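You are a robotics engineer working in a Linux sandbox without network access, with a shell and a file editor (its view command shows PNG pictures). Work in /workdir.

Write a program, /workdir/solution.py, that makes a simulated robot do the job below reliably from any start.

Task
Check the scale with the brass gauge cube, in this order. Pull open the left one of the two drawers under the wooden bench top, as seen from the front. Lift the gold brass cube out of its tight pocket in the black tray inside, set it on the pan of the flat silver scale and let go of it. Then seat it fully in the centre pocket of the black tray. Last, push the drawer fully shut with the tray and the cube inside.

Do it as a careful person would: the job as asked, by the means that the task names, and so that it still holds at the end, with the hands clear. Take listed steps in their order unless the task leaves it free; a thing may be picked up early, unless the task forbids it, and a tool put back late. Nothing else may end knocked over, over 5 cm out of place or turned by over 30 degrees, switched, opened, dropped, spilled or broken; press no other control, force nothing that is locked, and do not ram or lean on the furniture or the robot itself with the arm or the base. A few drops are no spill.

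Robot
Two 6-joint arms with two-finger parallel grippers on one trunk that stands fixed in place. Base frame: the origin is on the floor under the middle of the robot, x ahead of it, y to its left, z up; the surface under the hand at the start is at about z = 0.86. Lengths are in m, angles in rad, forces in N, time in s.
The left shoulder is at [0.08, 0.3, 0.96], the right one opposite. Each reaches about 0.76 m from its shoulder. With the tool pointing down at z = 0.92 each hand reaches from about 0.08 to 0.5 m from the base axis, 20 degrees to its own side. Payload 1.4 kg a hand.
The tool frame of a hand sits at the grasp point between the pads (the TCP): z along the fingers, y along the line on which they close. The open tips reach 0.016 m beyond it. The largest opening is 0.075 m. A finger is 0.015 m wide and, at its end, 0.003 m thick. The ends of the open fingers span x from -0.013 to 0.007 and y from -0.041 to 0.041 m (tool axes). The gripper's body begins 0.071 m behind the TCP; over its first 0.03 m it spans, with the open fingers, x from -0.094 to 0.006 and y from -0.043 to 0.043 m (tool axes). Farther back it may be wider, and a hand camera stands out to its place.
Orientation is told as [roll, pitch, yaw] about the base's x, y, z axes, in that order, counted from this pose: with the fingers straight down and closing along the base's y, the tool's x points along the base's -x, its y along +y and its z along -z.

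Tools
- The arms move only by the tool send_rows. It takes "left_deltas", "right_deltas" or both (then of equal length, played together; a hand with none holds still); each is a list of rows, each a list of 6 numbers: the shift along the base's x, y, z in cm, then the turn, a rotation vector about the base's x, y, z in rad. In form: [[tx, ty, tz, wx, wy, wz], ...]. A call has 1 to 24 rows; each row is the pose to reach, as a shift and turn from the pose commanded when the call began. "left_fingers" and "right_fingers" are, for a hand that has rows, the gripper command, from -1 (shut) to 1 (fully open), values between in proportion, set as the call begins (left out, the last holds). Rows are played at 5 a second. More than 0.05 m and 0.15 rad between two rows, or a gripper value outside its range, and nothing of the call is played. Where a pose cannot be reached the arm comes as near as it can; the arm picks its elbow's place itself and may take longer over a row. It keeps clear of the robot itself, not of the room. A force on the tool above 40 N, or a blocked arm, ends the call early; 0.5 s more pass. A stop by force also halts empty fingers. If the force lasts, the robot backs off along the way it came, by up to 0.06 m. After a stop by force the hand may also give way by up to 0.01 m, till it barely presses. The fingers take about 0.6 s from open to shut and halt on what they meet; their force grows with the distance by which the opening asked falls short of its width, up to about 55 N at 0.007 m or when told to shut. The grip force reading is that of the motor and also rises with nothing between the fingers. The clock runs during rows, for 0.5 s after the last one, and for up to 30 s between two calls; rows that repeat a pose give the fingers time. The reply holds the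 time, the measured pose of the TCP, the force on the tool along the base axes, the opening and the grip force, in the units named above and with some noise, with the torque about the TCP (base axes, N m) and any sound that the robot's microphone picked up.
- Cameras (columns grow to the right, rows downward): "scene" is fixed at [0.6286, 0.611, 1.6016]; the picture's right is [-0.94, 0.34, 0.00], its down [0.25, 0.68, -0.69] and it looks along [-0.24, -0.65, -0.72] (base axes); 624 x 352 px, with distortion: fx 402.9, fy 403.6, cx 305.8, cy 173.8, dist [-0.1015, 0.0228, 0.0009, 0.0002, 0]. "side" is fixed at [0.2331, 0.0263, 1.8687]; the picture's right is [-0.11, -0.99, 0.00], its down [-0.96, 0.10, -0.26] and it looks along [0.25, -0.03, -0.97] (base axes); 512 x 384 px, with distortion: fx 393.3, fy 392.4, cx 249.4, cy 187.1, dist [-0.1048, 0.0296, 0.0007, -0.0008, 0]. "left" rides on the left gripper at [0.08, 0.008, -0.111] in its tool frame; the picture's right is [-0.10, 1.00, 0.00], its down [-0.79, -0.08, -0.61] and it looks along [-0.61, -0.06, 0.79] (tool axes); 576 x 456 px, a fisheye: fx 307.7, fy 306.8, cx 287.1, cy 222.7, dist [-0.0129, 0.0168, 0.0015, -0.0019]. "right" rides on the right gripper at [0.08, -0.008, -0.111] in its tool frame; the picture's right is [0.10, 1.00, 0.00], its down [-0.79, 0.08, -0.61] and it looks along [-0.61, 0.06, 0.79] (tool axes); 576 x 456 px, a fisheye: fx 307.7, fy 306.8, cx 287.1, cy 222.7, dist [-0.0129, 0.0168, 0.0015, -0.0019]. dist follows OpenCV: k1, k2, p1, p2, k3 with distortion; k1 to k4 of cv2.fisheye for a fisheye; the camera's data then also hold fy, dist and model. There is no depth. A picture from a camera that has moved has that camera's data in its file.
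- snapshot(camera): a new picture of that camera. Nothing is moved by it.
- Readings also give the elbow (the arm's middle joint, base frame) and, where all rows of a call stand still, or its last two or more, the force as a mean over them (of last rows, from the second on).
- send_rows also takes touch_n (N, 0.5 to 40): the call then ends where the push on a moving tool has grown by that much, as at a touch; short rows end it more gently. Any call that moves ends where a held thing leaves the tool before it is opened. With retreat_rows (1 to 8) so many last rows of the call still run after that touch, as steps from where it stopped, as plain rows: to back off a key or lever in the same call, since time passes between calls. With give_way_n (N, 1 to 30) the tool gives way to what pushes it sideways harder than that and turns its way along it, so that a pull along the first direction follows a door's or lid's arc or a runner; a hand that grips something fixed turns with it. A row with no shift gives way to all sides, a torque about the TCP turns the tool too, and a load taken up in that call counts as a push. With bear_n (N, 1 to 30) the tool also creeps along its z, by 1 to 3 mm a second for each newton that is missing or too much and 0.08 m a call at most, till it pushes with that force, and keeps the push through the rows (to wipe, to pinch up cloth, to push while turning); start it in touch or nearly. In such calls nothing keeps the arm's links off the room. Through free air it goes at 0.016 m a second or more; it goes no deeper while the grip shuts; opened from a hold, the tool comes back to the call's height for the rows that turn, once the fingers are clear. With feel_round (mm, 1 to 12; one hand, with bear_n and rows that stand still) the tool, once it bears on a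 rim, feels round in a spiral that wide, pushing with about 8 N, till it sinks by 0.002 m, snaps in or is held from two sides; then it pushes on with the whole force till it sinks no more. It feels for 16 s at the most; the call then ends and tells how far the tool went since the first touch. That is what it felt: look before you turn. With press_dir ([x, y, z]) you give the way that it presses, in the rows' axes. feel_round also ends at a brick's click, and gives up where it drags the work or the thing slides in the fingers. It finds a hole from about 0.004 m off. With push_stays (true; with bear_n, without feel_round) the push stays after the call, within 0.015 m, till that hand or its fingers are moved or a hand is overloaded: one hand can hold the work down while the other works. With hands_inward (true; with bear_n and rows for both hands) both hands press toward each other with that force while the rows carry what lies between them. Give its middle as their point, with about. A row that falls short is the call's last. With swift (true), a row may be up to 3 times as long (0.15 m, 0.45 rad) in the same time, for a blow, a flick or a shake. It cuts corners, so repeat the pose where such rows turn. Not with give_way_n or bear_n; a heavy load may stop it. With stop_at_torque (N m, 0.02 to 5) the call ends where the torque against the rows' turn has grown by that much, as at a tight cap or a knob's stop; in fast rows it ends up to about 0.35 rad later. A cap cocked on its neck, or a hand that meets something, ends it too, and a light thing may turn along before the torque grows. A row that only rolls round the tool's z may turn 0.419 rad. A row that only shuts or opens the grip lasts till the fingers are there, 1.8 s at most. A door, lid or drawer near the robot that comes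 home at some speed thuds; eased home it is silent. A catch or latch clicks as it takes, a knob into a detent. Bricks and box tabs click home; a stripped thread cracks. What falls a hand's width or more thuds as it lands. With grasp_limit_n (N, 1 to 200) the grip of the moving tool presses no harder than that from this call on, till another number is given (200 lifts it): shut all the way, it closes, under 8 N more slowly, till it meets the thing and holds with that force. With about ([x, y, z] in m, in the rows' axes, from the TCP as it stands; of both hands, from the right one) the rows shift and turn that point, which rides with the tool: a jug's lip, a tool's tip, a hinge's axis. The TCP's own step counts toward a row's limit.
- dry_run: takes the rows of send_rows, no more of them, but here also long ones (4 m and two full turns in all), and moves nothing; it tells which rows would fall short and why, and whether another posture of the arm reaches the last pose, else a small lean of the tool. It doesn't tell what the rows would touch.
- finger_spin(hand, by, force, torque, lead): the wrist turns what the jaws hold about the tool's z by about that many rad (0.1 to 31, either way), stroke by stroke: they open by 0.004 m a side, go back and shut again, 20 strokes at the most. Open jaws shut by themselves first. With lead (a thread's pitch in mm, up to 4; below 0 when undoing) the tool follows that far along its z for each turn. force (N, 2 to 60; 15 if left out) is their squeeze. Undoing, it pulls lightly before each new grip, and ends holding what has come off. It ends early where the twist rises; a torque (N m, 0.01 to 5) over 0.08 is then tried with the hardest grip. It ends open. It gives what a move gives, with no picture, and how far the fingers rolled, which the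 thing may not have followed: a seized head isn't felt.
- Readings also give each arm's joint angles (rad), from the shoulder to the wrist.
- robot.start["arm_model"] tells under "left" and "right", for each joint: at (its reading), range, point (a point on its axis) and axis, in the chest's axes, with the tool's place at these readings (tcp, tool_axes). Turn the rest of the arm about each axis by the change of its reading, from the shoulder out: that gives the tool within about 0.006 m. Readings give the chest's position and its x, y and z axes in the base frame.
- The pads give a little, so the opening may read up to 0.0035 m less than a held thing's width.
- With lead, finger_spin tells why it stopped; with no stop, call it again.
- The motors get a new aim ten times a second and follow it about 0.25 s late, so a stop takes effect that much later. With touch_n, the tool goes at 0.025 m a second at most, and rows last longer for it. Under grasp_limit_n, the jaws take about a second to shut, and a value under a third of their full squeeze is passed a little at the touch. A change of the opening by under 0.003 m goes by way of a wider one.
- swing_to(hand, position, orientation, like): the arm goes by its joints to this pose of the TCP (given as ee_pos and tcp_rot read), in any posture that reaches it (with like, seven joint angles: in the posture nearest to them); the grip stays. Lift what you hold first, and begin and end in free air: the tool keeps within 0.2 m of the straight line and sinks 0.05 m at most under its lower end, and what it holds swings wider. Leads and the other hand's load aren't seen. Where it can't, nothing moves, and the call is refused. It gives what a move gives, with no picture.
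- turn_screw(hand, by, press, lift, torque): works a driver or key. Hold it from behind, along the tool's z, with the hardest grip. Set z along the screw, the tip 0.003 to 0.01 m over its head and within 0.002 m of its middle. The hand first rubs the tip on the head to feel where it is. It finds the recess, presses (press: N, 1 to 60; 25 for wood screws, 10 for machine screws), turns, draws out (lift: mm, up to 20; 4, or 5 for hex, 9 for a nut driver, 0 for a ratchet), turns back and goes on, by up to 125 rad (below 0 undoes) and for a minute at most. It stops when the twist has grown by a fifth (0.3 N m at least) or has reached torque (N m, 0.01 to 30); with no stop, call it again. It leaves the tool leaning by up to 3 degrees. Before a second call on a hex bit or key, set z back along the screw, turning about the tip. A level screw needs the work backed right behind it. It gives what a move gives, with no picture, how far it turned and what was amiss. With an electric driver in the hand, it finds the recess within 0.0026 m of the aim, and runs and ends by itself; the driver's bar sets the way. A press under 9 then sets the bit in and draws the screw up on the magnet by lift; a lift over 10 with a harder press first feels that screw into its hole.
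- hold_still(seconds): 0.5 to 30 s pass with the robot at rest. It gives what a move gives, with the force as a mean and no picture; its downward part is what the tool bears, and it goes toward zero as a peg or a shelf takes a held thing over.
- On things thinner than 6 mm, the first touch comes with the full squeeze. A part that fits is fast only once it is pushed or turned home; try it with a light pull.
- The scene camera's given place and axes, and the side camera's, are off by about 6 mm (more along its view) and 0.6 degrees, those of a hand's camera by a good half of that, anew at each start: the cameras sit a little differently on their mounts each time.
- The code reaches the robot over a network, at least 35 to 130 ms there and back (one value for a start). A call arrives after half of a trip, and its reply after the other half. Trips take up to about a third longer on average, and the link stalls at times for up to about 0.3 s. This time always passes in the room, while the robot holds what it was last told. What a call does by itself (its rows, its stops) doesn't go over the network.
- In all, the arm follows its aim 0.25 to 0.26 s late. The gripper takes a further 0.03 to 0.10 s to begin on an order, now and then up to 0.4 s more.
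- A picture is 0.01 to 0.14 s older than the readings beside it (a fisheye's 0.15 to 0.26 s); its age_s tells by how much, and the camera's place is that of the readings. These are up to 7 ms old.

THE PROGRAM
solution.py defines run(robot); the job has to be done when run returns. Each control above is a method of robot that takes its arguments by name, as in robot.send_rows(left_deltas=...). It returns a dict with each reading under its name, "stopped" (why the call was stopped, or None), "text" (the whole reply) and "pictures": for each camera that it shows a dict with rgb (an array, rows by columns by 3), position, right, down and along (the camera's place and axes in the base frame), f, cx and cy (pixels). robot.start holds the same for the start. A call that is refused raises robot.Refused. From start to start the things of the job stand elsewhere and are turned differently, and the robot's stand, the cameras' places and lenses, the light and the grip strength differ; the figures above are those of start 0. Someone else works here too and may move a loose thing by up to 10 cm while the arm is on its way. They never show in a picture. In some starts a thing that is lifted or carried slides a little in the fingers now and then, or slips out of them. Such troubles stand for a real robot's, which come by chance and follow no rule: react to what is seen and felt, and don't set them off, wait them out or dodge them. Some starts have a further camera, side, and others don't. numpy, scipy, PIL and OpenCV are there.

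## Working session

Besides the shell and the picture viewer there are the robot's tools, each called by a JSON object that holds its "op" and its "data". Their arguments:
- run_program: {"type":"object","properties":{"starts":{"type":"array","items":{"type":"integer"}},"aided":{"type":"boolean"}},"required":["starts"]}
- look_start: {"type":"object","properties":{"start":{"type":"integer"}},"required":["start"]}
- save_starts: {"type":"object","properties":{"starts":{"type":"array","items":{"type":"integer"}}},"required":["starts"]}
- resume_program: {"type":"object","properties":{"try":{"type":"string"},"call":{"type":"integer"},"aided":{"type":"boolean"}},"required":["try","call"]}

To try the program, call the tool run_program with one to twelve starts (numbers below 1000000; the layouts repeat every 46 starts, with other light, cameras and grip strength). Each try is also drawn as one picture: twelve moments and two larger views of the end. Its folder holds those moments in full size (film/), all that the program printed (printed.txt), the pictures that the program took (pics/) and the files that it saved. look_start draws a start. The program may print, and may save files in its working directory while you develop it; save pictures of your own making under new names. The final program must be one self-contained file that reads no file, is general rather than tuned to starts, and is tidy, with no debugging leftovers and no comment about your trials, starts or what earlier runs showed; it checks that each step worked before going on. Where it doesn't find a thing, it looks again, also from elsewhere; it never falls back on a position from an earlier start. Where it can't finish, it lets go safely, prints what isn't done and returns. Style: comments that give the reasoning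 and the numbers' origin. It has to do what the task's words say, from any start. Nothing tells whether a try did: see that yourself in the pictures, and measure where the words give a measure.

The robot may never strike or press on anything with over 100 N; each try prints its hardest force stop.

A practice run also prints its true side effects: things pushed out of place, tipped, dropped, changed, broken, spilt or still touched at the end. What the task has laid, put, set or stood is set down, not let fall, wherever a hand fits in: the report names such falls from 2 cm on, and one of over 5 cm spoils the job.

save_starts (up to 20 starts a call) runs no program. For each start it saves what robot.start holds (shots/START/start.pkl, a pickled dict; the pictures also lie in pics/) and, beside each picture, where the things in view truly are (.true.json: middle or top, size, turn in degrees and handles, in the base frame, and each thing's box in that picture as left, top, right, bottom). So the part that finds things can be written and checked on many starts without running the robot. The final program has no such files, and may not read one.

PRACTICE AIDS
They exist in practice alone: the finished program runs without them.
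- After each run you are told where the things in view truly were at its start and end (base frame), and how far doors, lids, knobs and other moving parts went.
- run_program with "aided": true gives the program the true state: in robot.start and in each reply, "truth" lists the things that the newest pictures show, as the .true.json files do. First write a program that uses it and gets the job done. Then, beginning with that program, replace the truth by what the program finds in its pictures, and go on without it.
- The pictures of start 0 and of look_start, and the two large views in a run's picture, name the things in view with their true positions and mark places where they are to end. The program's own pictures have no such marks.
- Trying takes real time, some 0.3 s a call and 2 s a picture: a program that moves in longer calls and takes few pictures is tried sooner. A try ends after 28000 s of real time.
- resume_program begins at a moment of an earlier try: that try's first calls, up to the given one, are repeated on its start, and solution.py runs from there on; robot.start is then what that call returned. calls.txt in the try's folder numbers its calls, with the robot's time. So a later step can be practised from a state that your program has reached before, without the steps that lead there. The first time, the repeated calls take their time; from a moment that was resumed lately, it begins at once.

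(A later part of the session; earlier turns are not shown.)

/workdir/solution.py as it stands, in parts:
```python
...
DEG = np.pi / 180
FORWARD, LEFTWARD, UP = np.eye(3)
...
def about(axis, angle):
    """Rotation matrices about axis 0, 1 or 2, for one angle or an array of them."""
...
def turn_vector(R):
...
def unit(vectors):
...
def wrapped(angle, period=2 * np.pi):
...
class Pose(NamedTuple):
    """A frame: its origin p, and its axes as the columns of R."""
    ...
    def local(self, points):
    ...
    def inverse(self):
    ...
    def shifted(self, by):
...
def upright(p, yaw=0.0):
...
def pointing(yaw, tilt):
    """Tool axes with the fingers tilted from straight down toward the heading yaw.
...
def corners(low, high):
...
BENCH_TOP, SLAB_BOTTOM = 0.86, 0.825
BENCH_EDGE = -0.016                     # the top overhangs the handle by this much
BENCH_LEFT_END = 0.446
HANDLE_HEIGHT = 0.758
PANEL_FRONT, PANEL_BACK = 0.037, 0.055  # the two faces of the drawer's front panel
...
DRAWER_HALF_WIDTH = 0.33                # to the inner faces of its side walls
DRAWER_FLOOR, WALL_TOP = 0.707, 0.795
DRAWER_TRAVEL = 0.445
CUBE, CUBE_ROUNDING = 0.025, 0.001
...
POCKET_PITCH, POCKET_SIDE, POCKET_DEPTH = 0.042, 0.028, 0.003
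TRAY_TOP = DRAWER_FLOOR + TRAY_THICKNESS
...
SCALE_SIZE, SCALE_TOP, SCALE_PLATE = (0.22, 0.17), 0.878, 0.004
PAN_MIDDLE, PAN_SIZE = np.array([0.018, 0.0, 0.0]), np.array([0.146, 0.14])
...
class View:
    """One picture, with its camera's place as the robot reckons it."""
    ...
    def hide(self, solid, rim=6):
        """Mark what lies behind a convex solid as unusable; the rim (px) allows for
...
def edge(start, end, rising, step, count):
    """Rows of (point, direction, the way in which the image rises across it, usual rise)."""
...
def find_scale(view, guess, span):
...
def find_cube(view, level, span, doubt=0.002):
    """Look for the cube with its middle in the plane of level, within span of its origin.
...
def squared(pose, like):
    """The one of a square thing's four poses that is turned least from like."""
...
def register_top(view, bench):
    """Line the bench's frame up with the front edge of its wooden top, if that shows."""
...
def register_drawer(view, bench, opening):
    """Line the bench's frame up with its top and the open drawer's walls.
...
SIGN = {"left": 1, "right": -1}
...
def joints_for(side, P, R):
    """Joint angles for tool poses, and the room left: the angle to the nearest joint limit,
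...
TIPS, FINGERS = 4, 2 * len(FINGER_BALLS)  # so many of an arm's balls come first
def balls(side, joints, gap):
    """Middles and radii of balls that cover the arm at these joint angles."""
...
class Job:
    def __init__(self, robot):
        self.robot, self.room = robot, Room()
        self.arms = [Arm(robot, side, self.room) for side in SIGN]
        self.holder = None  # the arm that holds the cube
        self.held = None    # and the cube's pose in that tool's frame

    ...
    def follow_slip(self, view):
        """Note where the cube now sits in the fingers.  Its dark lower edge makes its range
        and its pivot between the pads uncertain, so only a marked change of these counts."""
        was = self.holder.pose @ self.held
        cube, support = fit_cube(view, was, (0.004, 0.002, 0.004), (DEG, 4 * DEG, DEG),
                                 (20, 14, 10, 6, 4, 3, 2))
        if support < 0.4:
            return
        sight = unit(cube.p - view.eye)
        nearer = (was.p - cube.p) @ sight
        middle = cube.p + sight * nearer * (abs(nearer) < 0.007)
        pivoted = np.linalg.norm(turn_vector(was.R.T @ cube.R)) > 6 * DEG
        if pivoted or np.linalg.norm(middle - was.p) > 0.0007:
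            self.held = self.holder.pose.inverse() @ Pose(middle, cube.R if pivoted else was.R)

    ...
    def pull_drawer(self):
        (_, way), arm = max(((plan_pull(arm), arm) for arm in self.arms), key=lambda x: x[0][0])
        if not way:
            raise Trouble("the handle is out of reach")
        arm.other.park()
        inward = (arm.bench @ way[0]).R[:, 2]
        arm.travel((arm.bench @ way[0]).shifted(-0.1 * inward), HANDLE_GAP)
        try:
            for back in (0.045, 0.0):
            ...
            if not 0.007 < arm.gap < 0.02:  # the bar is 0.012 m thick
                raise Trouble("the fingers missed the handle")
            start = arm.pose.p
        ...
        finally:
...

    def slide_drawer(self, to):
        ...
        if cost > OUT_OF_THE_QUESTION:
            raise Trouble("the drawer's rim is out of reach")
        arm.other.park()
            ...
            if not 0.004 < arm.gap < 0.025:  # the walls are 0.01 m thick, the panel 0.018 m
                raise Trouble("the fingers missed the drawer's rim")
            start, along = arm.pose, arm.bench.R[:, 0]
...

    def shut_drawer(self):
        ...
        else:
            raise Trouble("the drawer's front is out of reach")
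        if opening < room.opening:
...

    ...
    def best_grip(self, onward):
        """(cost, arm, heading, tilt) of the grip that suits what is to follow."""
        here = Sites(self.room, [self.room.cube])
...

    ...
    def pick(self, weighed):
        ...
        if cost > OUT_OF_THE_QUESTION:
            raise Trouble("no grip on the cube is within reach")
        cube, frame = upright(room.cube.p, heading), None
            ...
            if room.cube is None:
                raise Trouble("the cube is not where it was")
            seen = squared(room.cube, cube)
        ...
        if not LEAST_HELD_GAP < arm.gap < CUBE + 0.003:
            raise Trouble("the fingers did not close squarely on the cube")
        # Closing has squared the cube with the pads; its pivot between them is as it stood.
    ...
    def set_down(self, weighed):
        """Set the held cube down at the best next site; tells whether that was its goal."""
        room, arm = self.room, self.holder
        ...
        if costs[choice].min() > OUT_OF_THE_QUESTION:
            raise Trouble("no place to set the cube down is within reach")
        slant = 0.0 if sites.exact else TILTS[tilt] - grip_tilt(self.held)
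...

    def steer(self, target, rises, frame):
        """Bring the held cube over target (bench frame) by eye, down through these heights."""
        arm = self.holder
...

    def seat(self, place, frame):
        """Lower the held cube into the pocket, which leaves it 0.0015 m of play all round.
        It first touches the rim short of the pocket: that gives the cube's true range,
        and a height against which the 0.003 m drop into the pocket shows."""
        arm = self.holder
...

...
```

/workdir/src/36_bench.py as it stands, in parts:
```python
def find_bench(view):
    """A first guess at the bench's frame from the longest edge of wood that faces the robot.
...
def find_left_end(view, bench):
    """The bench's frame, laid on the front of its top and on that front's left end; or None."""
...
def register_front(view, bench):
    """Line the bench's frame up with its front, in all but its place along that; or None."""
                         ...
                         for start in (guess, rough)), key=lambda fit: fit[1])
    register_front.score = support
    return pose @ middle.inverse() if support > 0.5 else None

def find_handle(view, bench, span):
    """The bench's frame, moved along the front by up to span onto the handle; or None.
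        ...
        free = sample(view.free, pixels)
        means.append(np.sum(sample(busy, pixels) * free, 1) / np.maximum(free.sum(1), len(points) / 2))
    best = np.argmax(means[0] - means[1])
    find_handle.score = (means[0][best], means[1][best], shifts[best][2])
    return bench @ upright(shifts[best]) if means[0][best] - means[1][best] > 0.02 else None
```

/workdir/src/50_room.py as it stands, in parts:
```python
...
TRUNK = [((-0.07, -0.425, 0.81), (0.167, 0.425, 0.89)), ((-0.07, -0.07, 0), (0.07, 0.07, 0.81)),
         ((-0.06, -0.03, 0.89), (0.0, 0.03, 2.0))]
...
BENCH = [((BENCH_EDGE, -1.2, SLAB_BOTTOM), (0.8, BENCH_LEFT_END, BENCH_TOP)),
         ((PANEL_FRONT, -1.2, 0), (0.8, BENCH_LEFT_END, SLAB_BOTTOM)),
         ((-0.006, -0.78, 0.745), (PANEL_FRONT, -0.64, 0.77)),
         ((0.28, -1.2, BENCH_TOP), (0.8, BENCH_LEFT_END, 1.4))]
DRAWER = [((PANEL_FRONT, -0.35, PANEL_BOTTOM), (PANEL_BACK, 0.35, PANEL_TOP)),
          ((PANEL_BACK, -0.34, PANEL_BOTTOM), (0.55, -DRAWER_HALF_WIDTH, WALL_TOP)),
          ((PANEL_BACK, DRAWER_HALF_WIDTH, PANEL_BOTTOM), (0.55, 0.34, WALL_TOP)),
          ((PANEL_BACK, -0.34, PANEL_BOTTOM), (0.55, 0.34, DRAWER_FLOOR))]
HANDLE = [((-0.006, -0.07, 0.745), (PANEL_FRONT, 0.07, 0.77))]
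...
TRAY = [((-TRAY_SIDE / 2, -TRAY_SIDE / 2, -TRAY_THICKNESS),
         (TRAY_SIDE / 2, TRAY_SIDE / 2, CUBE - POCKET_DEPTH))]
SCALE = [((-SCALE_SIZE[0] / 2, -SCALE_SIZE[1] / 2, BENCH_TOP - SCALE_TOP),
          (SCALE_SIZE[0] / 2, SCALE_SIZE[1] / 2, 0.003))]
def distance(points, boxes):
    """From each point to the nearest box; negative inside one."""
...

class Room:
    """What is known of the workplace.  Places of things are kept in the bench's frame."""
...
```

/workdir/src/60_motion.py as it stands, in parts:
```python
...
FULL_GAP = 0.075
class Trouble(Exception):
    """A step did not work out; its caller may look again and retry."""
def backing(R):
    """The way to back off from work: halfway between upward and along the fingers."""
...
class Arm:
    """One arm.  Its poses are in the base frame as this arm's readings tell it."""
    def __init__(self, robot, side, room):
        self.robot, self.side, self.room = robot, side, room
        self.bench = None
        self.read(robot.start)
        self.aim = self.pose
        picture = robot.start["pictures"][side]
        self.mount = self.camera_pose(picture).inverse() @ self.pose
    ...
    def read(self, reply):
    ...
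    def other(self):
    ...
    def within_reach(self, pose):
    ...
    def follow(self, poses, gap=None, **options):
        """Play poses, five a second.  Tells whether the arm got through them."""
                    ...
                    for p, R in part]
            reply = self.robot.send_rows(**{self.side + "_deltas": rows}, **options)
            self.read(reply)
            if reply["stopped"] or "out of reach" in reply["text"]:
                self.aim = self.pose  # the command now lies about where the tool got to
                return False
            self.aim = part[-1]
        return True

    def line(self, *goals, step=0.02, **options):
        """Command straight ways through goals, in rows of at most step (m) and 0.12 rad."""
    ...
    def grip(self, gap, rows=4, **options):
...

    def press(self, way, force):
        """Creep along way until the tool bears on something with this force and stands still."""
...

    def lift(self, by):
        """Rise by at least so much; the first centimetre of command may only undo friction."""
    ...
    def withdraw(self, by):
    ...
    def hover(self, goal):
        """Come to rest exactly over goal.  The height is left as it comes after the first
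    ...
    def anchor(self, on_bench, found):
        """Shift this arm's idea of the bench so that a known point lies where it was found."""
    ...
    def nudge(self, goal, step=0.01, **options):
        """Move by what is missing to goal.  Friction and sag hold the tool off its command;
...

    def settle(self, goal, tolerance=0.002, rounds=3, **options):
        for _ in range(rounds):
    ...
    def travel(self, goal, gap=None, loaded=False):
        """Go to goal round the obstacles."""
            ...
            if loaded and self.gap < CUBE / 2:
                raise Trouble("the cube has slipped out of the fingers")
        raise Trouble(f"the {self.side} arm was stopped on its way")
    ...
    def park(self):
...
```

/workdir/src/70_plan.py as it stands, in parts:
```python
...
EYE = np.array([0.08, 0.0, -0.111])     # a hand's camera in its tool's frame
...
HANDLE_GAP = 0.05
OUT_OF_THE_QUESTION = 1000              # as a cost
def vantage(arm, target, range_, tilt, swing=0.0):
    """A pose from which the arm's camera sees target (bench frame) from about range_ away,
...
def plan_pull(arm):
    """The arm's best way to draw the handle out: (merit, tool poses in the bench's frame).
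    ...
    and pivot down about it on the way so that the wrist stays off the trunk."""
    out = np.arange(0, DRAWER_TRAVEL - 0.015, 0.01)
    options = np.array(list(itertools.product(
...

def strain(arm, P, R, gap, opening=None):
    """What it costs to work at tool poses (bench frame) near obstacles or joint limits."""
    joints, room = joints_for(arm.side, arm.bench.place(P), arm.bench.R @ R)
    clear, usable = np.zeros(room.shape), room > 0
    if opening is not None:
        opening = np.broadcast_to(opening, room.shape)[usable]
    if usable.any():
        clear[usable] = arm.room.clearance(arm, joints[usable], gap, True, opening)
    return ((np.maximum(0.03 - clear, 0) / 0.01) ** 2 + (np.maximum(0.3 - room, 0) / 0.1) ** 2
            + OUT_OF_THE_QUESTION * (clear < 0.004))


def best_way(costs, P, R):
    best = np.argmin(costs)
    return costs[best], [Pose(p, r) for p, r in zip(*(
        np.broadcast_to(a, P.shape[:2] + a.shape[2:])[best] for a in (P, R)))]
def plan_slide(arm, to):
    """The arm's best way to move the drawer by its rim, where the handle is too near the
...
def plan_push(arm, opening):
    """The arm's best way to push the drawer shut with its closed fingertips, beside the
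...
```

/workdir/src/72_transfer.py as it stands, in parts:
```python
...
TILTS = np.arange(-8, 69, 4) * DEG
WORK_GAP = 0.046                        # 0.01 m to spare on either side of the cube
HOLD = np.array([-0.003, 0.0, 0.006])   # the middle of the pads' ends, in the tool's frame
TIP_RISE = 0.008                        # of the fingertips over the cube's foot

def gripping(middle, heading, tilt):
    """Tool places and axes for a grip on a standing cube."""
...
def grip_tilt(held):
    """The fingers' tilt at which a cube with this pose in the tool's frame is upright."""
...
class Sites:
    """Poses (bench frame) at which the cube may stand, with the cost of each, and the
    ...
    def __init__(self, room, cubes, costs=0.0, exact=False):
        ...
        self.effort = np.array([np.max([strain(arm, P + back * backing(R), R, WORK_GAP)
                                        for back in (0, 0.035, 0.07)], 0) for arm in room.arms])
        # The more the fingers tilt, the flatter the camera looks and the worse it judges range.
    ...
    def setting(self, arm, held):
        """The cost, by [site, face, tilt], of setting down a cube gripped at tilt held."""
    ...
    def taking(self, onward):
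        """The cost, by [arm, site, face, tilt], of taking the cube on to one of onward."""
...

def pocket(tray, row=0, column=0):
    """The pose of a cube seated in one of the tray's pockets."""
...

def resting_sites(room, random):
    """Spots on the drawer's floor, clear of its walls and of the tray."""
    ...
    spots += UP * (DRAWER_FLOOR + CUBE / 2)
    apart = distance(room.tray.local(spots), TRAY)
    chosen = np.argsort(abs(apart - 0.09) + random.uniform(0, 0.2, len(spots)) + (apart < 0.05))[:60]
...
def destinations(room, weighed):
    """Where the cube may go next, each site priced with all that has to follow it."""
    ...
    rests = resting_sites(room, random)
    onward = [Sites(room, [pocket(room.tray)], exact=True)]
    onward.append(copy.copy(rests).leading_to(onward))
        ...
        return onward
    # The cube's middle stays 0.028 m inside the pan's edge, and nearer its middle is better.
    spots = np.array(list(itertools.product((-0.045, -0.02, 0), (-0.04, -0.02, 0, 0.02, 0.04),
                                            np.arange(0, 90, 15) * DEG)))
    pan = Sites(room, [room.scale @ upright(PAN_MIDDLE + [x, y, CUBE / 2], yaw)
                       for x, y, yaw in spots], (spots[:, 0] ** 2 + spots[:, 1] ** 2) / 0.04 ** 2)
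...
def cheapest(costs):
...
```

View /tmp/a.png

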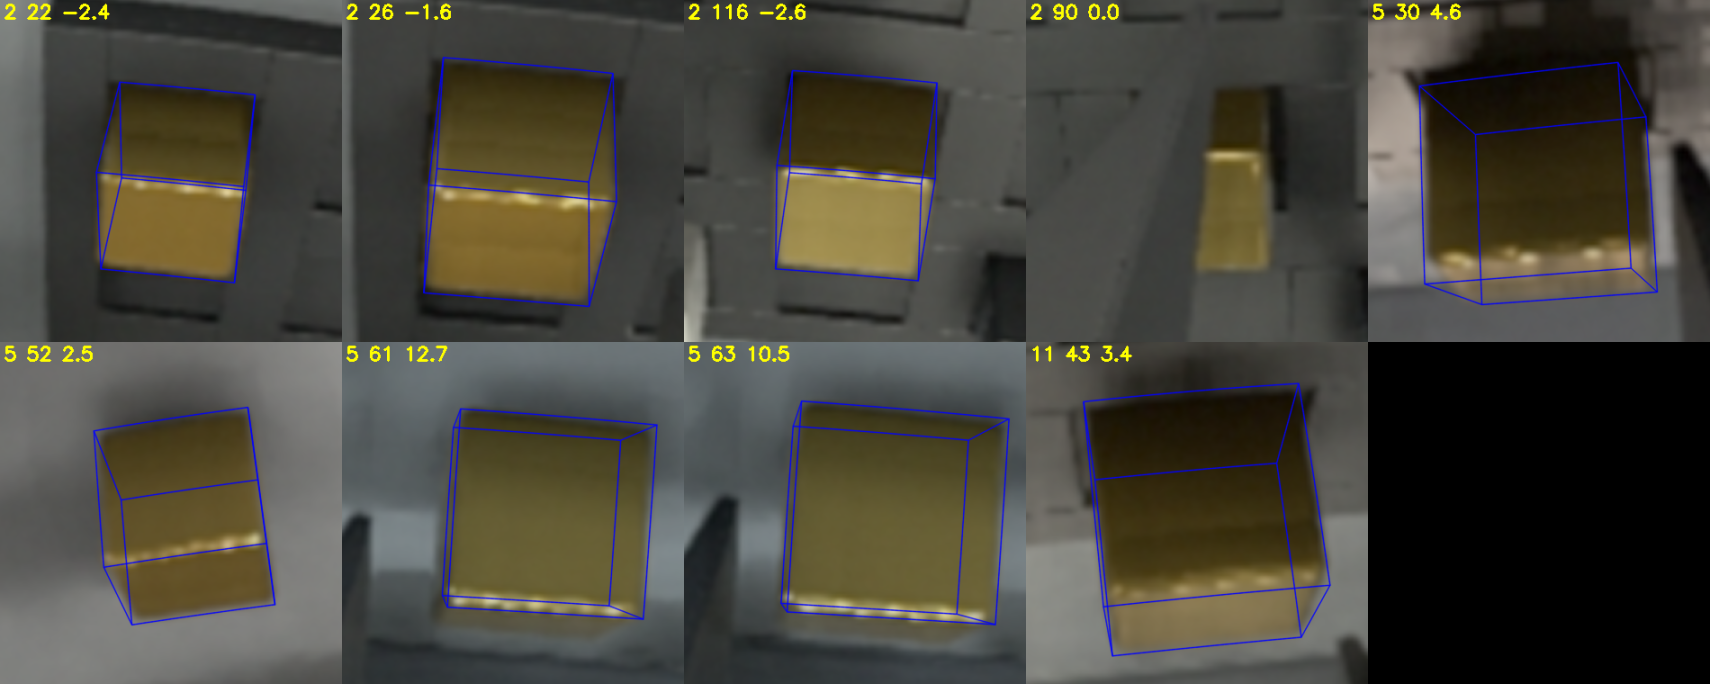

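```bash
cd /workdir; cp -r src src_v1; cat > tools/ed.py <<'E'
def sub(p,a,b):
    p='/workdir/src/'+p; s=open(p).read(); assert a in s,(p,a); open(p,'w').write(s.replace(a,b))
def cut(p,a,b,new):
    p='/workdir/src/'+p; s=open(p).read(); i=s.index(a); j=s.index(b,i) if b else len(s); open(p,'w').write(s[:i]+new+s[j:])
E
python3 - <<'E'
exec(open('/workdir/tools/ed.py').read())
sub('36_bench.py',"    register_front.score = support\n","")
sub('36_bench.py',"    find_handle.score = (means[0][best], means[1][best], shifts[best][2])\n","")
sub('36_bench.py',"np.maximum(free.sum(1), len(points) / 2))","np.maximum(free.sum(1), 0.8 * len(points)))")
cut('50_room.py','class Room:',None,'''class Stand:
    """The tray or the scale: a flat thing for the cube to stand on, by which a hand also
    takes its bearings.  Its top, the cube's foot on it and the ground round it are heights."""

    def __init__(self, name, find, boxes, top, foot, ground):
        self.name, self.find, self.boxes = name, find, boxes
        self.top, self.foot, self.ground = top, foot, ground
        self.pose, self.lost = None, True

    def put(self, pose):
        self.pose, self.lost = upright([*pose.p[:2], self.top], pose.yaw), False

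    def footing(self, point):
        """The height at which a cube at this point stands."""
        on_it = self.pose is not None and distance(self.pose.local(point) * [1, 1, 0], self.boxes) < 0
        return self.foot if on_it else self.ground


class Room:
    """What is known of the workplace.  Places of things are kept in the bench's frame."""

    def __init__(self):
        self.opening = 0.0
        self.tray = Stand("tray", find_tray, TRAY, TRAY_TOP, TRAY_TOP - POCKET_DEPTH, DRAWER_FLOOR)
        self.scale = Stand("scale", find_scale, SCALE, SCALE_TOP, SCALE_TOP, BENCH_TOP)
        self.cube = None
        self.arms = []

    def stand_near(self, point):
        return self.scale if point[2] > SLAB_BOTTOM else self.tray

    def slide_to(self, opening):
        """Note a new opening of the drawer; what lies in it goes along."""
        by, self.opening = (self.opening - opening) * FORWARD, opening
        if self.tray.pose is not None:
            self.tray.pose = self.tray.pose.shifted(by)
        if self.cube is not None and self.cube.p[2] < SLAB_BOTTOM:
            self.cube = self.cube.shifted(by)

    def clearance(self, arm, joints, gap, working=False, opening=None):
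        """The least distance of the arm from anything, for each set of joint angles.
        At work, the fingertips may touch, and the fingers may go between the cubes."""
        middles, radii = balls(arm.side, joints, gap)
        on_bench = arm.bench.local(middles)
        opening = np.asarray(self.opening if opening is None else opening)
        in_drawer = on_bench + opening[..., None, None] * FORWARD
        # The controller keeps a centimetre or so from the trunk by itself.
        found = [distance(middles, TRUNK) - 0.01, distance(on_bench, BENCH + self.clutter()),
                 distance(in_drawer, DRAWER)]
        fine = [distance(in_drawer, HANDLE)]
        for stand, group in ((self.tray, fine), (self.scale, found)):
            if stand.pose is not None:
                group.append(distance(stand.pose.local(on_bench), stand.boxes))
        found = np.min(found, 0)
        first = FINGERS if working else 0
        found[..., first:] = np.minimum(found, np.min(fine, 0))[..., first:]
        return (found - radii)[..., TIPS if working else 0:].min(-1)

    def clutter(self):
        """Hand tools up to 0.09 m high may lie on the top, except right beside the scale."""
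        spans = [(-1.2, BENCH_LEFT_END)]
        if self.scale.pose is not None:
            middle = self.scale.pose.p[1]
            spans = [(-1.2, middle - 0.22), (middle + 0.33, BENCH_LEFT_END)]
        return [((0.0, low, BENCH_TOP), (0.8, high, BENCH_TOP + 0.09)) for low, high in spans]

    def overhang(self, points):
        """How far points lie outside the ground plan of the open drawer and the top behind it."""
        side = DRAWER_HALF_WIDTH - 0.04
        plan = [((PANEL_BACK - self.opening + 0.04, -side, 0), (0.8, side, 2)),
                ((BENCH_EDGE + 0.04, -1.2, 0), (0.8, side, 2))]
        return np.maximum(distance(points, plan), 0)
''')
# ---- motion
sub('60_motion.py',"        self.bench = None\n","        self.bench = upright((2, 0, 0))  # out of reach, until it is found\n        self.heard_click = False\n")
sub('60_motion.py','''            reply = self.robot.send_rows(**{self.side + "_deltas": rows}, **options)
            self.read(reply)
''','''            try:
                reply = self.robot.send_rows(**{self.side + "_deltas": rows}, **options)
            except self.robot.Refused as refusal:
                raise Trouble(f"a move was refused ({refusal})") from None
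            self.read(reply)
            self.heard_click |= "click" in reply["text"]
''')
sub('60_motion.py','''    def settle(self,''','''    def haul(self, goal):
        """Draw a load on to goal, letting the command lead by as much as that takes, and
        then ease off, so that the hand does not spring away when it lets go."""
        for _ in range(3):
            missing = goal - self.pose.p
            if np.linalg.norm(missing) < 0.005 or not self.line(self.aim.shifted(missing)):
                break
        self.line(self.aim.shifted((self.pose.p - self.aim.p) * [0.7, 0.7, 0]))

    def settle(self,''')
# ---- plan
sub('70_plan.py',"out = np.arange(0, DRAWER_TRAVEL - 0.015, 0.01)","out = np.arange(0, DRAWER_TRAVEL, 0.01)")
cut('70_plan.py','\ndef strain','def best_way','''def strain(arm, P, R, gap, opening=None):
    """What it costs to work at tool poses (bench frame) near obstacles or joint limits.
    The balls overstate the arm, and a grip a few millimetres short still holds, so a
    slightly negative clearance or room is dear but not ruled out."""
    joints, room = joints_for(arm.side, arm.bench.place(P), arm.bench.R @ R)
    clear, usable = np.full(room.shape, -0.01), room > -0.12
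    if opening is not None:
        opening = np.broadcast_to(opening, room.shape)[usable]
    if usable.any():
        clear[usable] = arm.room.clearance(arm, joints[usable], gap, True, opening)
    shortfalls = ((0.03 - clear) / 0.01, (0.008 - clear) / 0.002, (0.3 - room) / 0.1, -room / 0.02)
    return sum(np.maximum(s, 0) ** 2 for s in shortfalls) + OUT_OF_THE_QUESTION * (clear < -0.006)


''')
# ---- transfer
sub('72_transfer.py',"for back in (0, 0.035, 0.07)], 0)","for back in (0, 0.035, 0.07, STAND_OFF)], 0)")
sub('72_transfer.py',"TIP_RISE = 0.008 ","STAND_OFF = 0.11                        # a hand first looks from here: its reading may be 0.04 m off\nTIP_RISE = 0.008 ")
sub('72_transfer.py',"room.tray.local","room.tray.pose.local")
sub('72_transfer.py',"pocket(room.tray)","pocket(room.tray.pose)")
sub('72_transfer.py',"room.scale @","room.scale.pose @")
sub('72_transfer.py',"(-0.045, -0.02, 0)","(-0.05, -0.035, -0.02, 0)")
sub('72_transfer.py',"stays 0.028 m inside","stays 0.023 m inside")
cut('72_transfer.py','def pocket','def resting_sites','''def pocket(tray):
    """The pose of a cube seated in the tray's centre pocket."""
    return tray @ upright(UP * (CUBE / 2 - POCKET_DEPTH))


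''')
E
cat > src/80_job.py <<'E'


# ---------------------------------------------------------------------------
# The job
# ---------------------------------------------------------------------------

LEAST_HELD_GAP = 0.018   # the pads give 0.0035 m; under this the cube is not between them
LEAST_EYE_HEIGHT = 0.03  # over a surface; from lower down it is seen too flat to measure on
WIDEST_OPENING = DRAWER_TRAVEL - 0.01


class Job:
    def __init__(self, robot):
        self.robot, self.room = robot, Room()
        self.arms = [Arm(robot, side, self.room) for side in SIGN]
        self.holder = None  # the arm that holds the cube
        self.held = None    # and the cube's pose in that tool's frame
        self.last_site = TRAY_TOP * UP  # where the cube was last seen or handled
        self.sunk = False   # whether it was felt to drop into the pocket

    def persist(self, step, tries):
        """Run a step until it reports success, getting clear after each setback."""
        last = "it was not confirmed"
        for _ in range(tries):
            try:
                if step():
                    return
            except Trouble as trouble:
                last = trouble
                print(f"Setback: {trouble}.")
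                self.get_clear()
        raise Trouble(last)

    def get_clear(self):
        if self.holder is not None and self.holder.gap < LEAST_HELD_GAP:
            self.holder = None
        self.room.cube = None
        for arm in self.arms:
            if not arm.parked and self.room.clearance(arm, arm.joints, arm.gap) < 0.03:
                if arm is not self.holder:
                    arm.grip(WORK_GAP)
                arm.withdraw(0.05)

    def let_go(self):
        """Put down what is held, right where it is, and fold the arms away."""
        arm = self.holder
        if arm is not None:
            arm.press(-UP, 3, 0.3)
            arm.grip(WORK_GAP, 6)
            self.holder = None
            arm.withdraw(0.08)
        for arm in self.arms:
            arm.park()

    # ----- Looking -----

    def look(self, arm):
        view = arm.look()
        if arm is self.holder:
            self.check_hold()
            self.follow_slip(view)
            view.hide((arm.pose @ self.held).place(corners([-CUBE / 2] * 3, [CUBE / 2] * 3)), 4)
        return view

    def follow_slip(self, view):
        """Note where the cube now sits in the fingers.  Its dark lower edge makes its range
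        and its pivot between the pads uncertain, so only a marked change of these counts."""
        was = self.holder.pose @ self.held
        cube = find_cube(view, was, 0.035, (DEG, 5 * DEG, DEG))
        if cube is None:
            return
        sight = unit(cube.p - view.eye)
        nearer = (was.p - cube.p) @ sight
        middle = cube.p + sight * nearer * (abs(nearer) < 0.005)
        pivoted = np.linalg.norm(turn_vector(was.R.T @ cube.R)) > 7 * DEG
        if pivoted or np.linalg.norm(middle - was.p) > 0.0007:
            self.held = self.holder.pose.inverse() @ Pose(middle, cube.R if pivoted else was.R)

    def check_hold(self):
        if self.holder.gap < LEAST_HELD_GAP:
            self.holder = None
            raise Trouble("the cube has slipped out of the fingers")

    def spot_cube(self, view, frame, guess, span, lean, doubt, yaws=(0,)):
        """The pose (bench frame) of the standing cube, if it shows within span of guess.
        frame is the bench's frame as it lies in the view, good to doubt in height."""
        cube = find_cube(view, frame @ guess, span, lean, yaws)
        if cube is None:
            return None
        cube, eye = frame.inverse() @ cube, frame.local(view.eye)
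        # Its range follows from its size and from the height it stands at: weigh the two.
        sight, error = unit(cube.p - eye), 0.02 * np.linalg.norm(cube.p - eye)
        above = cube.p[2] - CUBE / 2 - self.room.stand_near(guess.p).footing(cube.p)
        self.last_site = cube.p
        return cube.shifted(-sight * above * sight[2] / (sight[2] ** 2 + (doubt / error) ** 2))

    def survey(self, target, range_, tilt):
        """Look at target (bench frame) from some way off, with the better placed arm,
        for the tray or the scale and for the cube."""
        room, stand = self.room, self.room.stand_near(target)
        offers = [(*vantage(arm, target, range_, tilt), arm)
                  for arm in ([self.holder] if self.holder else self.arms)]
        pose, _, arm = min(offers, key=lambda offer: offer[1] + 0.3 * offer[2].parked)
        arm.other.park()
        arm.travel(pose, None if self.holder else FULL_GAP, loaded=self.holder is not None)
        view, frame = self.look(arm), arm.bench
        seen = stand.find(view, frame @ upright([*target[:2], stand.top]), 0.3)
        if seen is not None:
            # It lies level at a known height, which gives the camera's true lean.
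            stand.put(frame.inverse() @ seen)
            frame = seen @ stand.pose.inverse()
            if stand is room.tray:
                frame, room.opening = register_drawer(view, frame, room.opening)
            else:
                frame = register_top(view, frame)
            stand.put(frame.inverse() @ seen)
            arm.anchor(stand.pose.p, seen.p)
        if self.holder is None and room.cube is None:
            room.cube = self.spot_cube(view, frame, upright([*target[:2], stand.foot + CUBE / 2]), 0.45,
                                       (DEG, DEG, 15 * DEG), 0.02 if seen is None else 0.002, (0, 30, 60))

    def find_missing(self):
        """Look from one place after another until the tray, the scale and the cube are known."""
        room = self.room
        middle = (PANEL_BACK - room.opening) / 2 + 0.02
        scale = room.scale.pose.p[1] if room.scale.pose else -0.1
        lookouts = [((middle, -0.08, TRAY_TOP), 0.38, 10), ((0.13, scale, SCALE_TOP), 0.33, 35),
                    ((middle, 0.15, TRAY_TOP), 0.38, 25), ((0.13, scale + 0.2, SCALE_TOP), 0.42, 40),
                    ((middle, -0.2, TRAY_TOP), 0.3, 0), ((0.13, scale - 0.2, SCALE_TOP), 0.42, 40),
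                    ((0.02, -0.1, TRAY_TOP), 0.35, 45), ((0.02, 0.15, TRAY_TOP), 0.35, 45)]
        if room.stand_near(self.last_site) is room.scale:
            lookouts[:2] = lookouts[1::-1]
        for target, range_, tilt in lookouts:
            if room.stand_near(target).lost or not (room.cube or self.holder):
                self.survey(np.array(target), range_, tilt * DEG)
        for name, missing in (("tray", room.tray.lost), ("scale", room.scale.lost),
                              ("cube", not (room.cube or self.holder))):
            if missing:
                raise Trouble(f"the {name} does not show")

    def take_bearings(self, arm, near, frame=None):
        """Look, at work near this place.  Gives the view, the bench's frame as the tray or the
        scale places it in that view, and how good that is.  frame is the like from the last look."""
        view, stand = self.look(arm), self.room.stand_near(near)
        guess = (frame or arm.bench) @ stand.pose
        if guess.local(view.eye)[2] < LEAST_EYE_HEIGHT:
            return view, frame or arm.bench, 0.005
        seen = stand.find(view, guess, 0 if frame else 0.14)
        if seen is None:
            if frame is None and np.linalg.norm(near - stand.pose.p) < 0.1:
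                stand.lost = True
                raise Trouble(f"the {stand.name} is not where it was")
            return view, frame or arm.bench, 0.02
        moved = guess.inverse() @ squared(seen, guess)
        if np.linalg.norm(moved.p[:2]) > 0.05 or abs(moved.yaw) > 12 * DEG:
            stand.put(stand.pose @ moved)
            raise Trouble(f"the {stand.name} has been moved")
        arm.anchor(stand.pose.p, seen.p)
        return view, guess @ moved @ stand.pose.inverse(), 0.001

    # ----- The drawer -----

    def survey_bench(self, scene):
        """Find the bench's front and, along it, the drawer next to its left end."""
        left, bench = self.arms[0], find_bench(scene)
        for arm in self.arms:
            if arm.pose.p[2] < 1:
                arm.line(arm.aim.shifted(0.12 * UP), step=0.04)
        for swivel in np.array([0, 25, -25, -50]) * DEG:
            heading = swivel + (bench.yaw if bench else 0)
            left.travel(left.within_reach(Pose(np.array([0.3, 0.3, 1.08]), pointing(heading, 45 * DEG))))
            view = left.look()
            front = bench or find_bench(view)
            end = front and find_left_end(view, front)
            handle = end and find_handle(view, end, 0.12)
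            if handle is not None:
                # The fixed camera knows the front's line better than a hand's does.
                for arm in self.arms:
                    arm.bench = front @ upright(front.local(handle.p) * LEFTWARD)
                return
        raise Trouble("the bench's left drawer does not show")

    def sight_handle(self, arm, span):
        """Shift the arm's idea of the bench onto the handle; gives the shift along the front."""
        view, was = arm.look(), arm.bench
        front = register_front(view, was)
        seen = front and find_handle(view, front, span)
        if seen is None:
            raise Trouble("the handle does not show")
        arm.anchor(HANDLE_HEIGHT * UP, seen.place(HANDLE_HEIGHT * UP))
        return was.local(arm.bench.p)[1]

    def face_handle(self):
        """Bring the better placed hand in front of the handle; gives it and its way out."""
        for _ in range(3):
            (_, way), arm = max(((plan_pull(arm), arm) for arm in self.arms), key=lambda x: x[0][0])
            if not way:
                break
            arm.other.park()
            arm.travel(arm.bench @ way[0].shifted(-0.1 * way[0].R[:, 2]), HANDLE_GAP)
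            aside = self.sight_handle(arm, 0.15)
            arm.other.bench = arm.other.bench @ upright(aside * LEFTWARD)
            if abs(aside) < 0.03:
                return arm, way
        raise Trouble("the handle is out of reach")

    def open_drawer(self):
        room = self.room
        if room.opening > 0.02:  # left ajar by an earlier pull; the handle is found with it shut
            self.shut_drawer()
        scene = View(self.robot.snapshot(camera="scene")["pictures"]["scene"])
        self.survey_bench(scene)
        arm, way = self.face_handle()
        scale = find_scale(scene, arm.other.bench @ upright((0.2, -0.2, SCALE_TOP)), 0.45)
        if scale is not None:
            room.scale.put(arm.other.bench.inverse() @ scale)
        inward, outward = way[0].R[:, 2], -arm.bench.R[:, 0]
        try:
            arm.settle(arm.bench @ way[0].shifted(-0.05 * inward), 0.004)
            self.sight_handle(arm, 0.012)
            arm.settle(arm.bench @ way[0].shifted(-0.03 * inward), 0.004)
            arm.settle(arm.bench @ way[0], 0.004, step=0.005)
            arm.grip(0, 8, grasp_limit_n=20)
            if not 0.007 < arm.gap < 0.02:  # the bar is 0.012 m thick
                raise Trouble("the fingers missed the handle")
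            start = arm.pose.p
            arm.anchor(way[0].p, start)
            if arm.follow([arm.bench @ pose for pose in way[:2] + way[2:-2:2] + way[-2:]]):
                arm.haul(arm.pose.p + outward * ((arm.bench.place(way[-1].p) - arm.pose.p) @ outward))
            # The soft wrist stretches, so the drawer trails the reading by about a centimetre.
            room.slide_to(max((arm.pose.p - start) @ outward - 0.01, 0))
            if arm.gap < 0.007 or room.opening < 0.2:
                raise Trouble("the drawer did not come out with the hand")
        finally:
            arm.grip(0.035)
            arm.line(arm.aim.shifted(-0.05 * arm.aim.R[:, 2]))
        return True

    def slide_drawer(self, to):
        """Move the open drawer by its rim."""
        room = self.room
        (cost, way), arm = min(((plan_slide(arm, to), arm) for arm in self.arms),
                               key=lambda x: x[0][0])
        if cost > OUT_OF_THE_QUESTION:
            raise Trouble("the drawer's rim is out of reach")
        arm.other.park()
        arm.travel(arm.bench @ way[0], FULL_GAP)
        try:
            arm.settle(arm.bench @ way[1].shifted(-0.008 * UP), 0.004)
            arm.grip(0, 8, grasp_limit_n=30)
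            if not 0.002 < arm.gap < 0.025:  # the walls are 0.004 m thick, the panel 0.02 m
                raise Trouble("the fingers missed the drawer's rim")
            start, inward = arm.pose.p, arm.bench.R[:, 0]
            arm.haul(start + (room.opening - to) * inward)
            room.slide_to(room.opening + (start - arm.pose.p) @ inward)
        finally:
            arm.grip(FULL_GAP)
            arm.line(arm.aim.shifted(0.06 * UP))

    def shut_drawer(self):
        room = self.room
        for opening in room.opening * np.linspace(1, 0.5, 6):
            # Reckon with the drawer standing 0.015 m further out than is thought.
            (cost, way), arm = min(((plan_push(arm, opening + 0.015), arm) for arm in self.arms),
                                   key=lambda x: x[0][0] + 0.3 * x[1].parked)
            if cost < 12:
                break
        else:
            raise Trouble("the drawer's front is out of reach")
        if opening < room.opening:
            self.slide_drawer(opening - 0.02)
        arm.other.park()
        inward, home = arm.bench.R[:, 0], way[-1]
        way[-1] = home.shifted(-0.03 * FORWARD)
        arm.travel(arm.bench @ way[0], 0.0)
        arm.heard_click = False
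        arm.line(*(arm.bench @ pose for pose in way[1:]))
        # The last stretch goes by force, so that the drawer comes home without being rammed.
        for force in (15, 25):
            if not arm.heard_click:
                arm.press(inward, force)
        room.slide_to(0.0 if arm.heard_click else max(home.p[0] - arm.bench.local(arm.pose.p)[0], 0))
        arm.line(arm.pose.shifted(-0.1 * inward))
        if not arm.heard_click:
            raise Trouble("the drawer's catch was not heard to take")
        return True

    # ----- The cube -----

    def best_grip(self, weighed):
        """(cost, arm, heading, tilt) of the grip that suits what is to follow."""
        here = Sites(self.room, [self.room.cube])
        costs = here.taking(destinations(self.room, weighed))
        costs += np.reshape([0.3 * arm.parked for arm in self.arms], (2, 1, 1, 1))
        index, _, face, tilt = cheapest(costs)
        return costs.min(), self.arms[index], here.headings[0, face], TILTS[tilt]

    def make_room(self, weighed):
        """Move the drawer if the work is much easier at another opening."""
        room = self.room
        now, costs = room.opening, {}
        for opening in (now, WIDEST_OPENING, now - 0.05, now - 0.1):
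            room.slide_to(opening)
            costs[opening] = self.best_grip(weighed)[0] + 10 * (opening != now)
        room.slide_to(now)
        best = min(costs, key=costs.get)
        if abs(best - now) > 0.015:
            self.slide_drawer(best)
            room.cube, room.tray.lost = None, True
            self.find_missing()

    def pick(self, weighed):
        room = self.room
        if self.best_grip(weighed)[0] > 30:
            self.make_room(weighed)
        cost, arm, heading, tilt = self.best_grip(weighed)
        if cost > OUT_OF_THE_QUESTION:
            raise Trouble("no grip on the cube is within reach")
        cube, frame, room.cube = upright(room.cube.p, heading), None, None
        goal = Pose(*gripping(cube.p, heading, tilt))
        arm.other.park()
        arm.travel(arm.bench @ goal.shifted(STAND_OFF * backing(goal.R)), WORK_GAP)
        for back in (0.06, 0.025, 0, 0, 0):
            if frame is None or frame.local(arm.pose.place(EYE))[2] > cube.p[2] + LEAST_EYE_HEIGHT - CUBE / 2:
                view, frame, doubt = self.take_bearings(arm, cube.p, frame)
                # The closing jaws square up a cube that is somewhat turned, and flat views
                # tell its turn badly, so only the steeper ones may change the heading.
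                steep = tilt < 38 * DEG
                seen = self.spot_cube(view, frame, cube, 0.05, (DEG, DEG, (12 if steep else 4) * DEG), doubt)
                if seen is None:
                    raise Trouble("the cube is not where it was")
                cube = upright(seen.p, seen.yaw if steep else heading)
                if abs(wrapped(cube.yaw - heading)) > 20 * DEG:
                    raise Trouble("the cube has been turned")
            goal = Pose(*gripping(cube.p, cube.yaw, tilt))
            goal = frame @ goal.shifted(back * backing(goal.R))
            if not back and np.linalg.norm(goal.p - arm.pose.p) < 0.004:
                break
            arm.settle(goal, 0.003 + back / 10)
        arm.grip(0, 8, grasp_limit_n=40)
        if not LEAST_HELD_GAP < arm.gap < CUBE + 0.003:
            raise Trouble("the fingers did not close squarely on the cube")
        # Closing has squared the cube with the pads; its pivot between them is as it stood.
        held = arm.pose.inverse() @ frame @ cube
        self.holder, self.held = arm, Pose(held.p, pointing(0, grip_tilt(held)).T)
        arm.nudge(arm.pose.shifted(0.025 * UP), 0.005)  # straight up, out of its pocket
        self.check_hold()
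        arm.withdraw(0.045)
        self.look(arm)

    def set_down(self, weighed):
        """Set the held cube down at the best next site; tells whether that was its goal."""
        room, arm = self.room, self.holder
        onward = destinations(room, weighed)
        costs = [sites.setting(self.arms.index(arm), grip_tilt(self.held)) for sites in onward]
        choice = np.argmin([cost.min() for cost in costs])
        sites, (site, face, tilt) = onward[choice], cheapest(costs[choice])
        if costs[choice].min() > OUT_OF_THE_QUESTION:
            raise Trouble("no place to set the cube down is within reach")
        place = upright(sites.cubes[site].p, sites.headings[site, face])
        # Aslant, it touches with one lower edge, and rocks flat about that edge.
        slant = 0.0 if sites.exact else TILTS[tilt] - grip_tilt(self.held)
        pivot = upright(-CUBE / 2 * (np.sign(slant) * FORWARD + UP))
        touching = place @ Pose(pivot.p, about(1, -slant)) @ pivot.inverse()
        goal = touching @ self.held.inverse()
        self.last_site = place.p
        arm.travel(arm.bench @ goal.shifted(STAND_OFF * backing(goal.R)), loaded=True)
        _, frame, _ = self.take_bearings(arm, place.p)
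        arm.settle(frame @ touching.shifted(0.05 * backing(goal.R)) @ self.held.inverse(), 0.006)
        frame = self.steer(touching, (0.02,), frame)
        if sites.exact:
            frame = self.seat(place, frame)
        else:
            frame = self.steer(touching, (0.01,), frame)
            arm.press(-frame.R[:, 2], 4)
        self.check_hold()
        arm.grip(WORK_GAP, 6)
        self.holder = None
        arm.withdraw(0.03)
        arm.withdraw(0.07)
        view, frame, doubt = self.take_bearings(arm, place.p, frame)
        room.cube = self.spot_cube(view, frame, place, 0.025, 6 * DEG if sites.exact else
                                   (DEG, DEG, 4 * DEG), doubt)
        return choice == 0

    def steer(self, target, rises, frame):
        """Bring the held cube over target (bench frame) by eye, down through these heights."""
        arm = self.holder
        for rise in rises:
            _, frame, _ = self.take_bearings(arm, target.p, frame)
            arm.hover(frame @ target.shifted(rise * UP) @ self.held.inverse())
        return frame

    def seat(self, place, frame):
        """Lower the held cube into the pocket, which leaves it 0.0015 m of play all round.
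        It first touches the rim short of the pocket: that gives the cube's true range,
        and a height against which the 0.003 m drop into the pocket shows."""
        arm = self.holder
        for attempt, ahead in enumerate((-0.01, 0, 0, -0.002, 0.002, 0, -0.003, 0.003)):
            target = place @ upright((ahead, 0, POCKET_DEPTH))
            frame = self.steer(target, (0.008, 0.004) if attempt else (0.008,), frame)
            arm.press(-frame.R[:, 2], 3)
            view, frame, _ = self.take_bearings(arm, place.p, frame)
            cube = arm.pose @ self.held
            depth = -(frame @ target).local(cube.p)[2]
            self.sunk = attempt > 0 and depth > 0.6 * POCKET_DEPTH
            if self.sunk:
                break
            if attempt == 0:
                sight = unit(cube.p - view.eye)
                self.held = arm.pose.inverse() @ cube.shifted(sight * depth / (sight @ frame.R[:, 2]))
            arm.lift(0.008)
        return frame

    def on_pan(self):
        cube = self.room.scale.pose.local(self.room.cube.p)
        return np.all(abs(cube - PAN_MIDDLE)[:2] < PAN_SIZE / 2 - CUBE / 2) and cube[2] > 0

    def seated(self):
        """Within the pocket's play (and 0.0007 m for the measurement), and not tipped on its
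        rim, which would lean it by 7 degrees."""
        cube = self.room.tray.pose.inverse() @ self.room.cube
        level = self.sunk or np.arccos(min(cube.R[2, 2], 1)) < 4 * DEG
        return level and np.all(abs(cube.p[:2]) < (POCKET_SIDE - CUBE) / 2 + 0.0007)

    def move_cube(self, weighed):
        """Take the cube one leg on, to the pan or, once it is weighed, to the centre pocket.
        Tells whether it is seen to stand there, with the hand clear."""
        self.find_missing()
        if self.holder is None:
            self.pick(weighed)
        if not self.set_down(weighed):
            return False
        self.find_missing()
        return self.seated() if weighed else self.on_pan()
E
cat > src/90_run.py <<'E'


def run(robot):
    job = Job(robot)
    steps = [("open the left drawer", job.open_drawer, 4),
             ("set the cube on the scale", lambda: job.move_cube(weighed=False), 12),
             ("seat the cube in the centre pocket", lambda: job.move_cube(weighed=True), 16),
             ("shut the drawer", job.shut_drawer, 3)]
    try:
        while steps:
            job.persist(*steps[0][1:])
            print(f"Done: {steps.pop(0)[0]}.")
    except Trouble as trouble:
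        print(f"Not done, since {trouble}: " + "; ".join(step[0] for step in steps) + ".")
    try:
        job.let_go()
    except Trouble as trouble:
        print(f"The arms are not folded away: {trouble}.")
E
python3 - <<'E'
exec(open('/workdir/tools/ed.py').read())
cut('60_motion.py','    def press(','    def lift','''    def press(self, way, force, within=0.1):
        """Creep along way, by this much at most, until the tool bears on something with this
        force and stands still."""
        start = self.pose.p
        while (self.pose.p - start) @ way < within:
            before = self.pose.p
            self.follow([self.aim] * 6, bear_n=force, press_dir=way.tolist())
            self.aim = self.pose
            if (self.pose.p - before) @ way < 0.0015:
                return
        raise Trouble(f"the {self.side} hand met nothing where it pressed")

''')
E
cat > tools/devlog.py <<'E'

# ---- development only ----
import pickle, inspect, traceback
LOG=[]; TXT=[]; FITS=[]; LAST={}
def note(*a): TXT.append(' '.join(str(x) for x in a))
np.set_printoptions(precision=4,suppress=True,linewidth=250)
def things(r): return {x['name']:x for x in r.get('truth',[])}
def mm(x): return (np.array(x)*1000).round(1)
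def true_rel(r):
    T=things(r); LAST.update(T); out=''
    if 'brass cube' in T:
        c=T['brass cube']; t=LAST.get('black sample tray middle centre pocket'); p=LAST.get('parts scale pan')
        ref=t if c['centre'][2]<0.83 else p
        if ref: out+=f" TRUE cube rel {mm(upright(ref.get('top',ref.get('centre')),(ref['yaw']+90)*DEG).local(c['centre']))} yaw {wrapped(c['yaw']-ref['yaw'],90):.1f} "+f"tilt {c.get('tilt')}"
    return out
class Spy:
    def __init__(s,robot): s.r=robot; s.start=robot.start; s.Refused=robot.Refused; s.n=0; s.last=robot.start; LAST.update(things(robot.start)); LOG.append(('start','',0,None,robot.start))
    def __getattr__(s,name):
        f=getattr(s.r,name)
        def g(**kw):
            r=f(**kw); s.n+=1; st=[]; fr=inspect.currentframe().f_back
            while fr and fr.f_code.co_name!='persist': st.append(fr.f_code.co_name); fr=fr.f_back
            tag='<'.join([x for x in st if x not in('g','run','<module>','<lambda>','follow','line','swing','look','w','move_cube','nudge')][:3])
            if name=='snapshot':
                LOG.append((tag,kw['camera'],s.n,s.last,r)); note(f'#{s.n} snap {kw["camera"]} {tag}'+true_rel(r))
            elif name!='dry_run':
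                s.last=r; sd='left' if 'left_deltas' in kw or kw.get('hand')=='left' else 'right'; LAST.update(things(r))
                extra=[l for l in r['text'].split('\n') if not l.startswith(('left_','right_','chest','time_s','truth')) and 'joints allow' not in l]
                rows=kw.get(sd+'_deltas',[[0]*6]); LOG.append((tag,sd,s.n,kw,r))
                note(f'#{s.n} t={r["time_s"]} {sd[0]} {tag} n={len(rows)} d={np.round(np.array(rows[-1][:3])*10,1)} p={r[sd+"_ee_pos"]} F={r[sd+"_ft_force"]} gap={r[sd+"_finger_gap"]}/{r[sd+"_grip_force"]}',r['stopped'] or '',extra or '')
            return r
        return g
def _wrap_fit(name):
    f=globals()[name]
    def w(view,*a):
        r=f(view,*a); FITS.append((LOG[-1][2],name,a,r)); return r
    globals()[name]=w
for _n in ('find_tray','find_scale','find_cube','register_drawer','register_top','register_front','find_handle','find_left_end','find_bench'): _wrap_fit(_n)
def _wrap_job():
    tb,sc,lk,sh,sv,bg=Job.take_bearings,Job.spot_cube,Job.look,Job.sight_handle,Job.survey,Job.best_grip
    def rel(job,cube):
        ref=job.room.tray.pose if cube.p[2]<0.83 else job.room.scale.pose and job.room.scale.pose@upright(PAN_MIDDLE)
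        if ref is None: return str(mm(cube.p))
        q=ref.inverse()@cube
        return f'{mm(q.p+(UP*POCKET_DEPTH if cube.p[2]<0.83 else 0))} yaw {wrapped(q.yaw,np.pi/2)/DEG:.1f} lean {(q.R[:2,2]/DEG).round(1)}'
    def w(job,arm,near,frame=None):
        b=arm.bench; v,fr,d=tb(job,arm,near,frame)
        note('   bearings drift',mm(arm.bench.p-b.p),'lean',(turn_vector(fr.R@b.R.T)/DEG).round(1),{.001:'',.005:'LOW',.02:'UNSEEN'}[d],('held '+rel(job,fr.inverse()@arm.pose@job.held)) if job.holder else ''); return v,fr,d
    Job.take_bearings=w
    def w(job,*a):
        c=sc(job,*a); note('   spot',c and rel(job,c)); return c
    Job.spot_cube=w
    def w(job,arm):
        h=job.held; v=lk(job,arm)
        if arm is job.holder and h is not job.held:
            note('   in hand',mm(job.held.p),'tilt',round(np.arctan2(-job.held.R[0,2],-job.held.R[2,2])/DEG,1),'change',mm(job.held.p-h.p),(turn_vector(h.R.T@job.held.R)/DEG).round(1),'')
        return v
    Job.look=w
    def w(job,arm,span):
        b=arm.bench; r=sh(job,arm,span); note('   handle shift',mm(b.local(arm.bench.p)),'at',mm(arm.bench.p),'yaw',round(arm.bench.yaw/DEG,1)); return r
    Job.sight_handle=w
    def w(job,*a):
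        sv(job,*a); R=job.room; note('   survey opening',round(R.opening,3),'true',LAST.get('left inspection bench drawer',{}).get('now'),'tray',R.tray.pose and (mm(R.tray.pose.p[:2]),round(R.tray.pose.yaw/DEG)),'scale',R.scale.pose and mm(R.scale.pose.p[:2]))
    Job.survey=w
    def w(job,weighed):
        r=bg(job,weighed); note(f'   grip cost {r[0]:.1f} {r[1].side} heading {wrapped(r[2])/DEG:.0f} tilt {r[3]/DEG:.0f} opening {job.room.opening:.3f}'); return r
    Job.best_grip=w
_wrap_job()
def _plain(x):
    if isinstance(x,Pose): return ('Pose',x.p,x.R)
    if isinstance(x,(tuple,list)): return [_plain(y) for y in x]
    return x
def save():
    pickle.dump(LOG,open('log.pkl','wb')); pickle.dump(_plain(FITS),open('fits.pkl','wb')); open('log.txt','w').write('\n'.join(TXT)+'\n')
_print=print
def print(*a):
    note('PRINT',*a)
    if not str(a[0]).startswith('Done') or 'shut' in a[0]: _print(f'#{LOG[-1][2]}',*a)
_run=run
def run(robot):
    try: _run(Spy(robot))
    except Exception: note(traceback.format_exc()); raise
    finally: save()
E
cat > build.sh <<'E'
cd /workdir; cat src/[0-9][0-9]_*.py > final.py; if [ "$1" = final ]; then cp final.py solution.py; else cat final.py tools/devlog.py > solution.py; fi; python3 -c "import solution"; python3 -m pyflakes final.py 2>/dev/null
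E
sh build.sh; wc -l final.py; df -h /workdir | tail -1; du -sh runs
```

```text
1598 final.py
/dev/vda        252G  2.5G   79G   3% /
634M	runs
```

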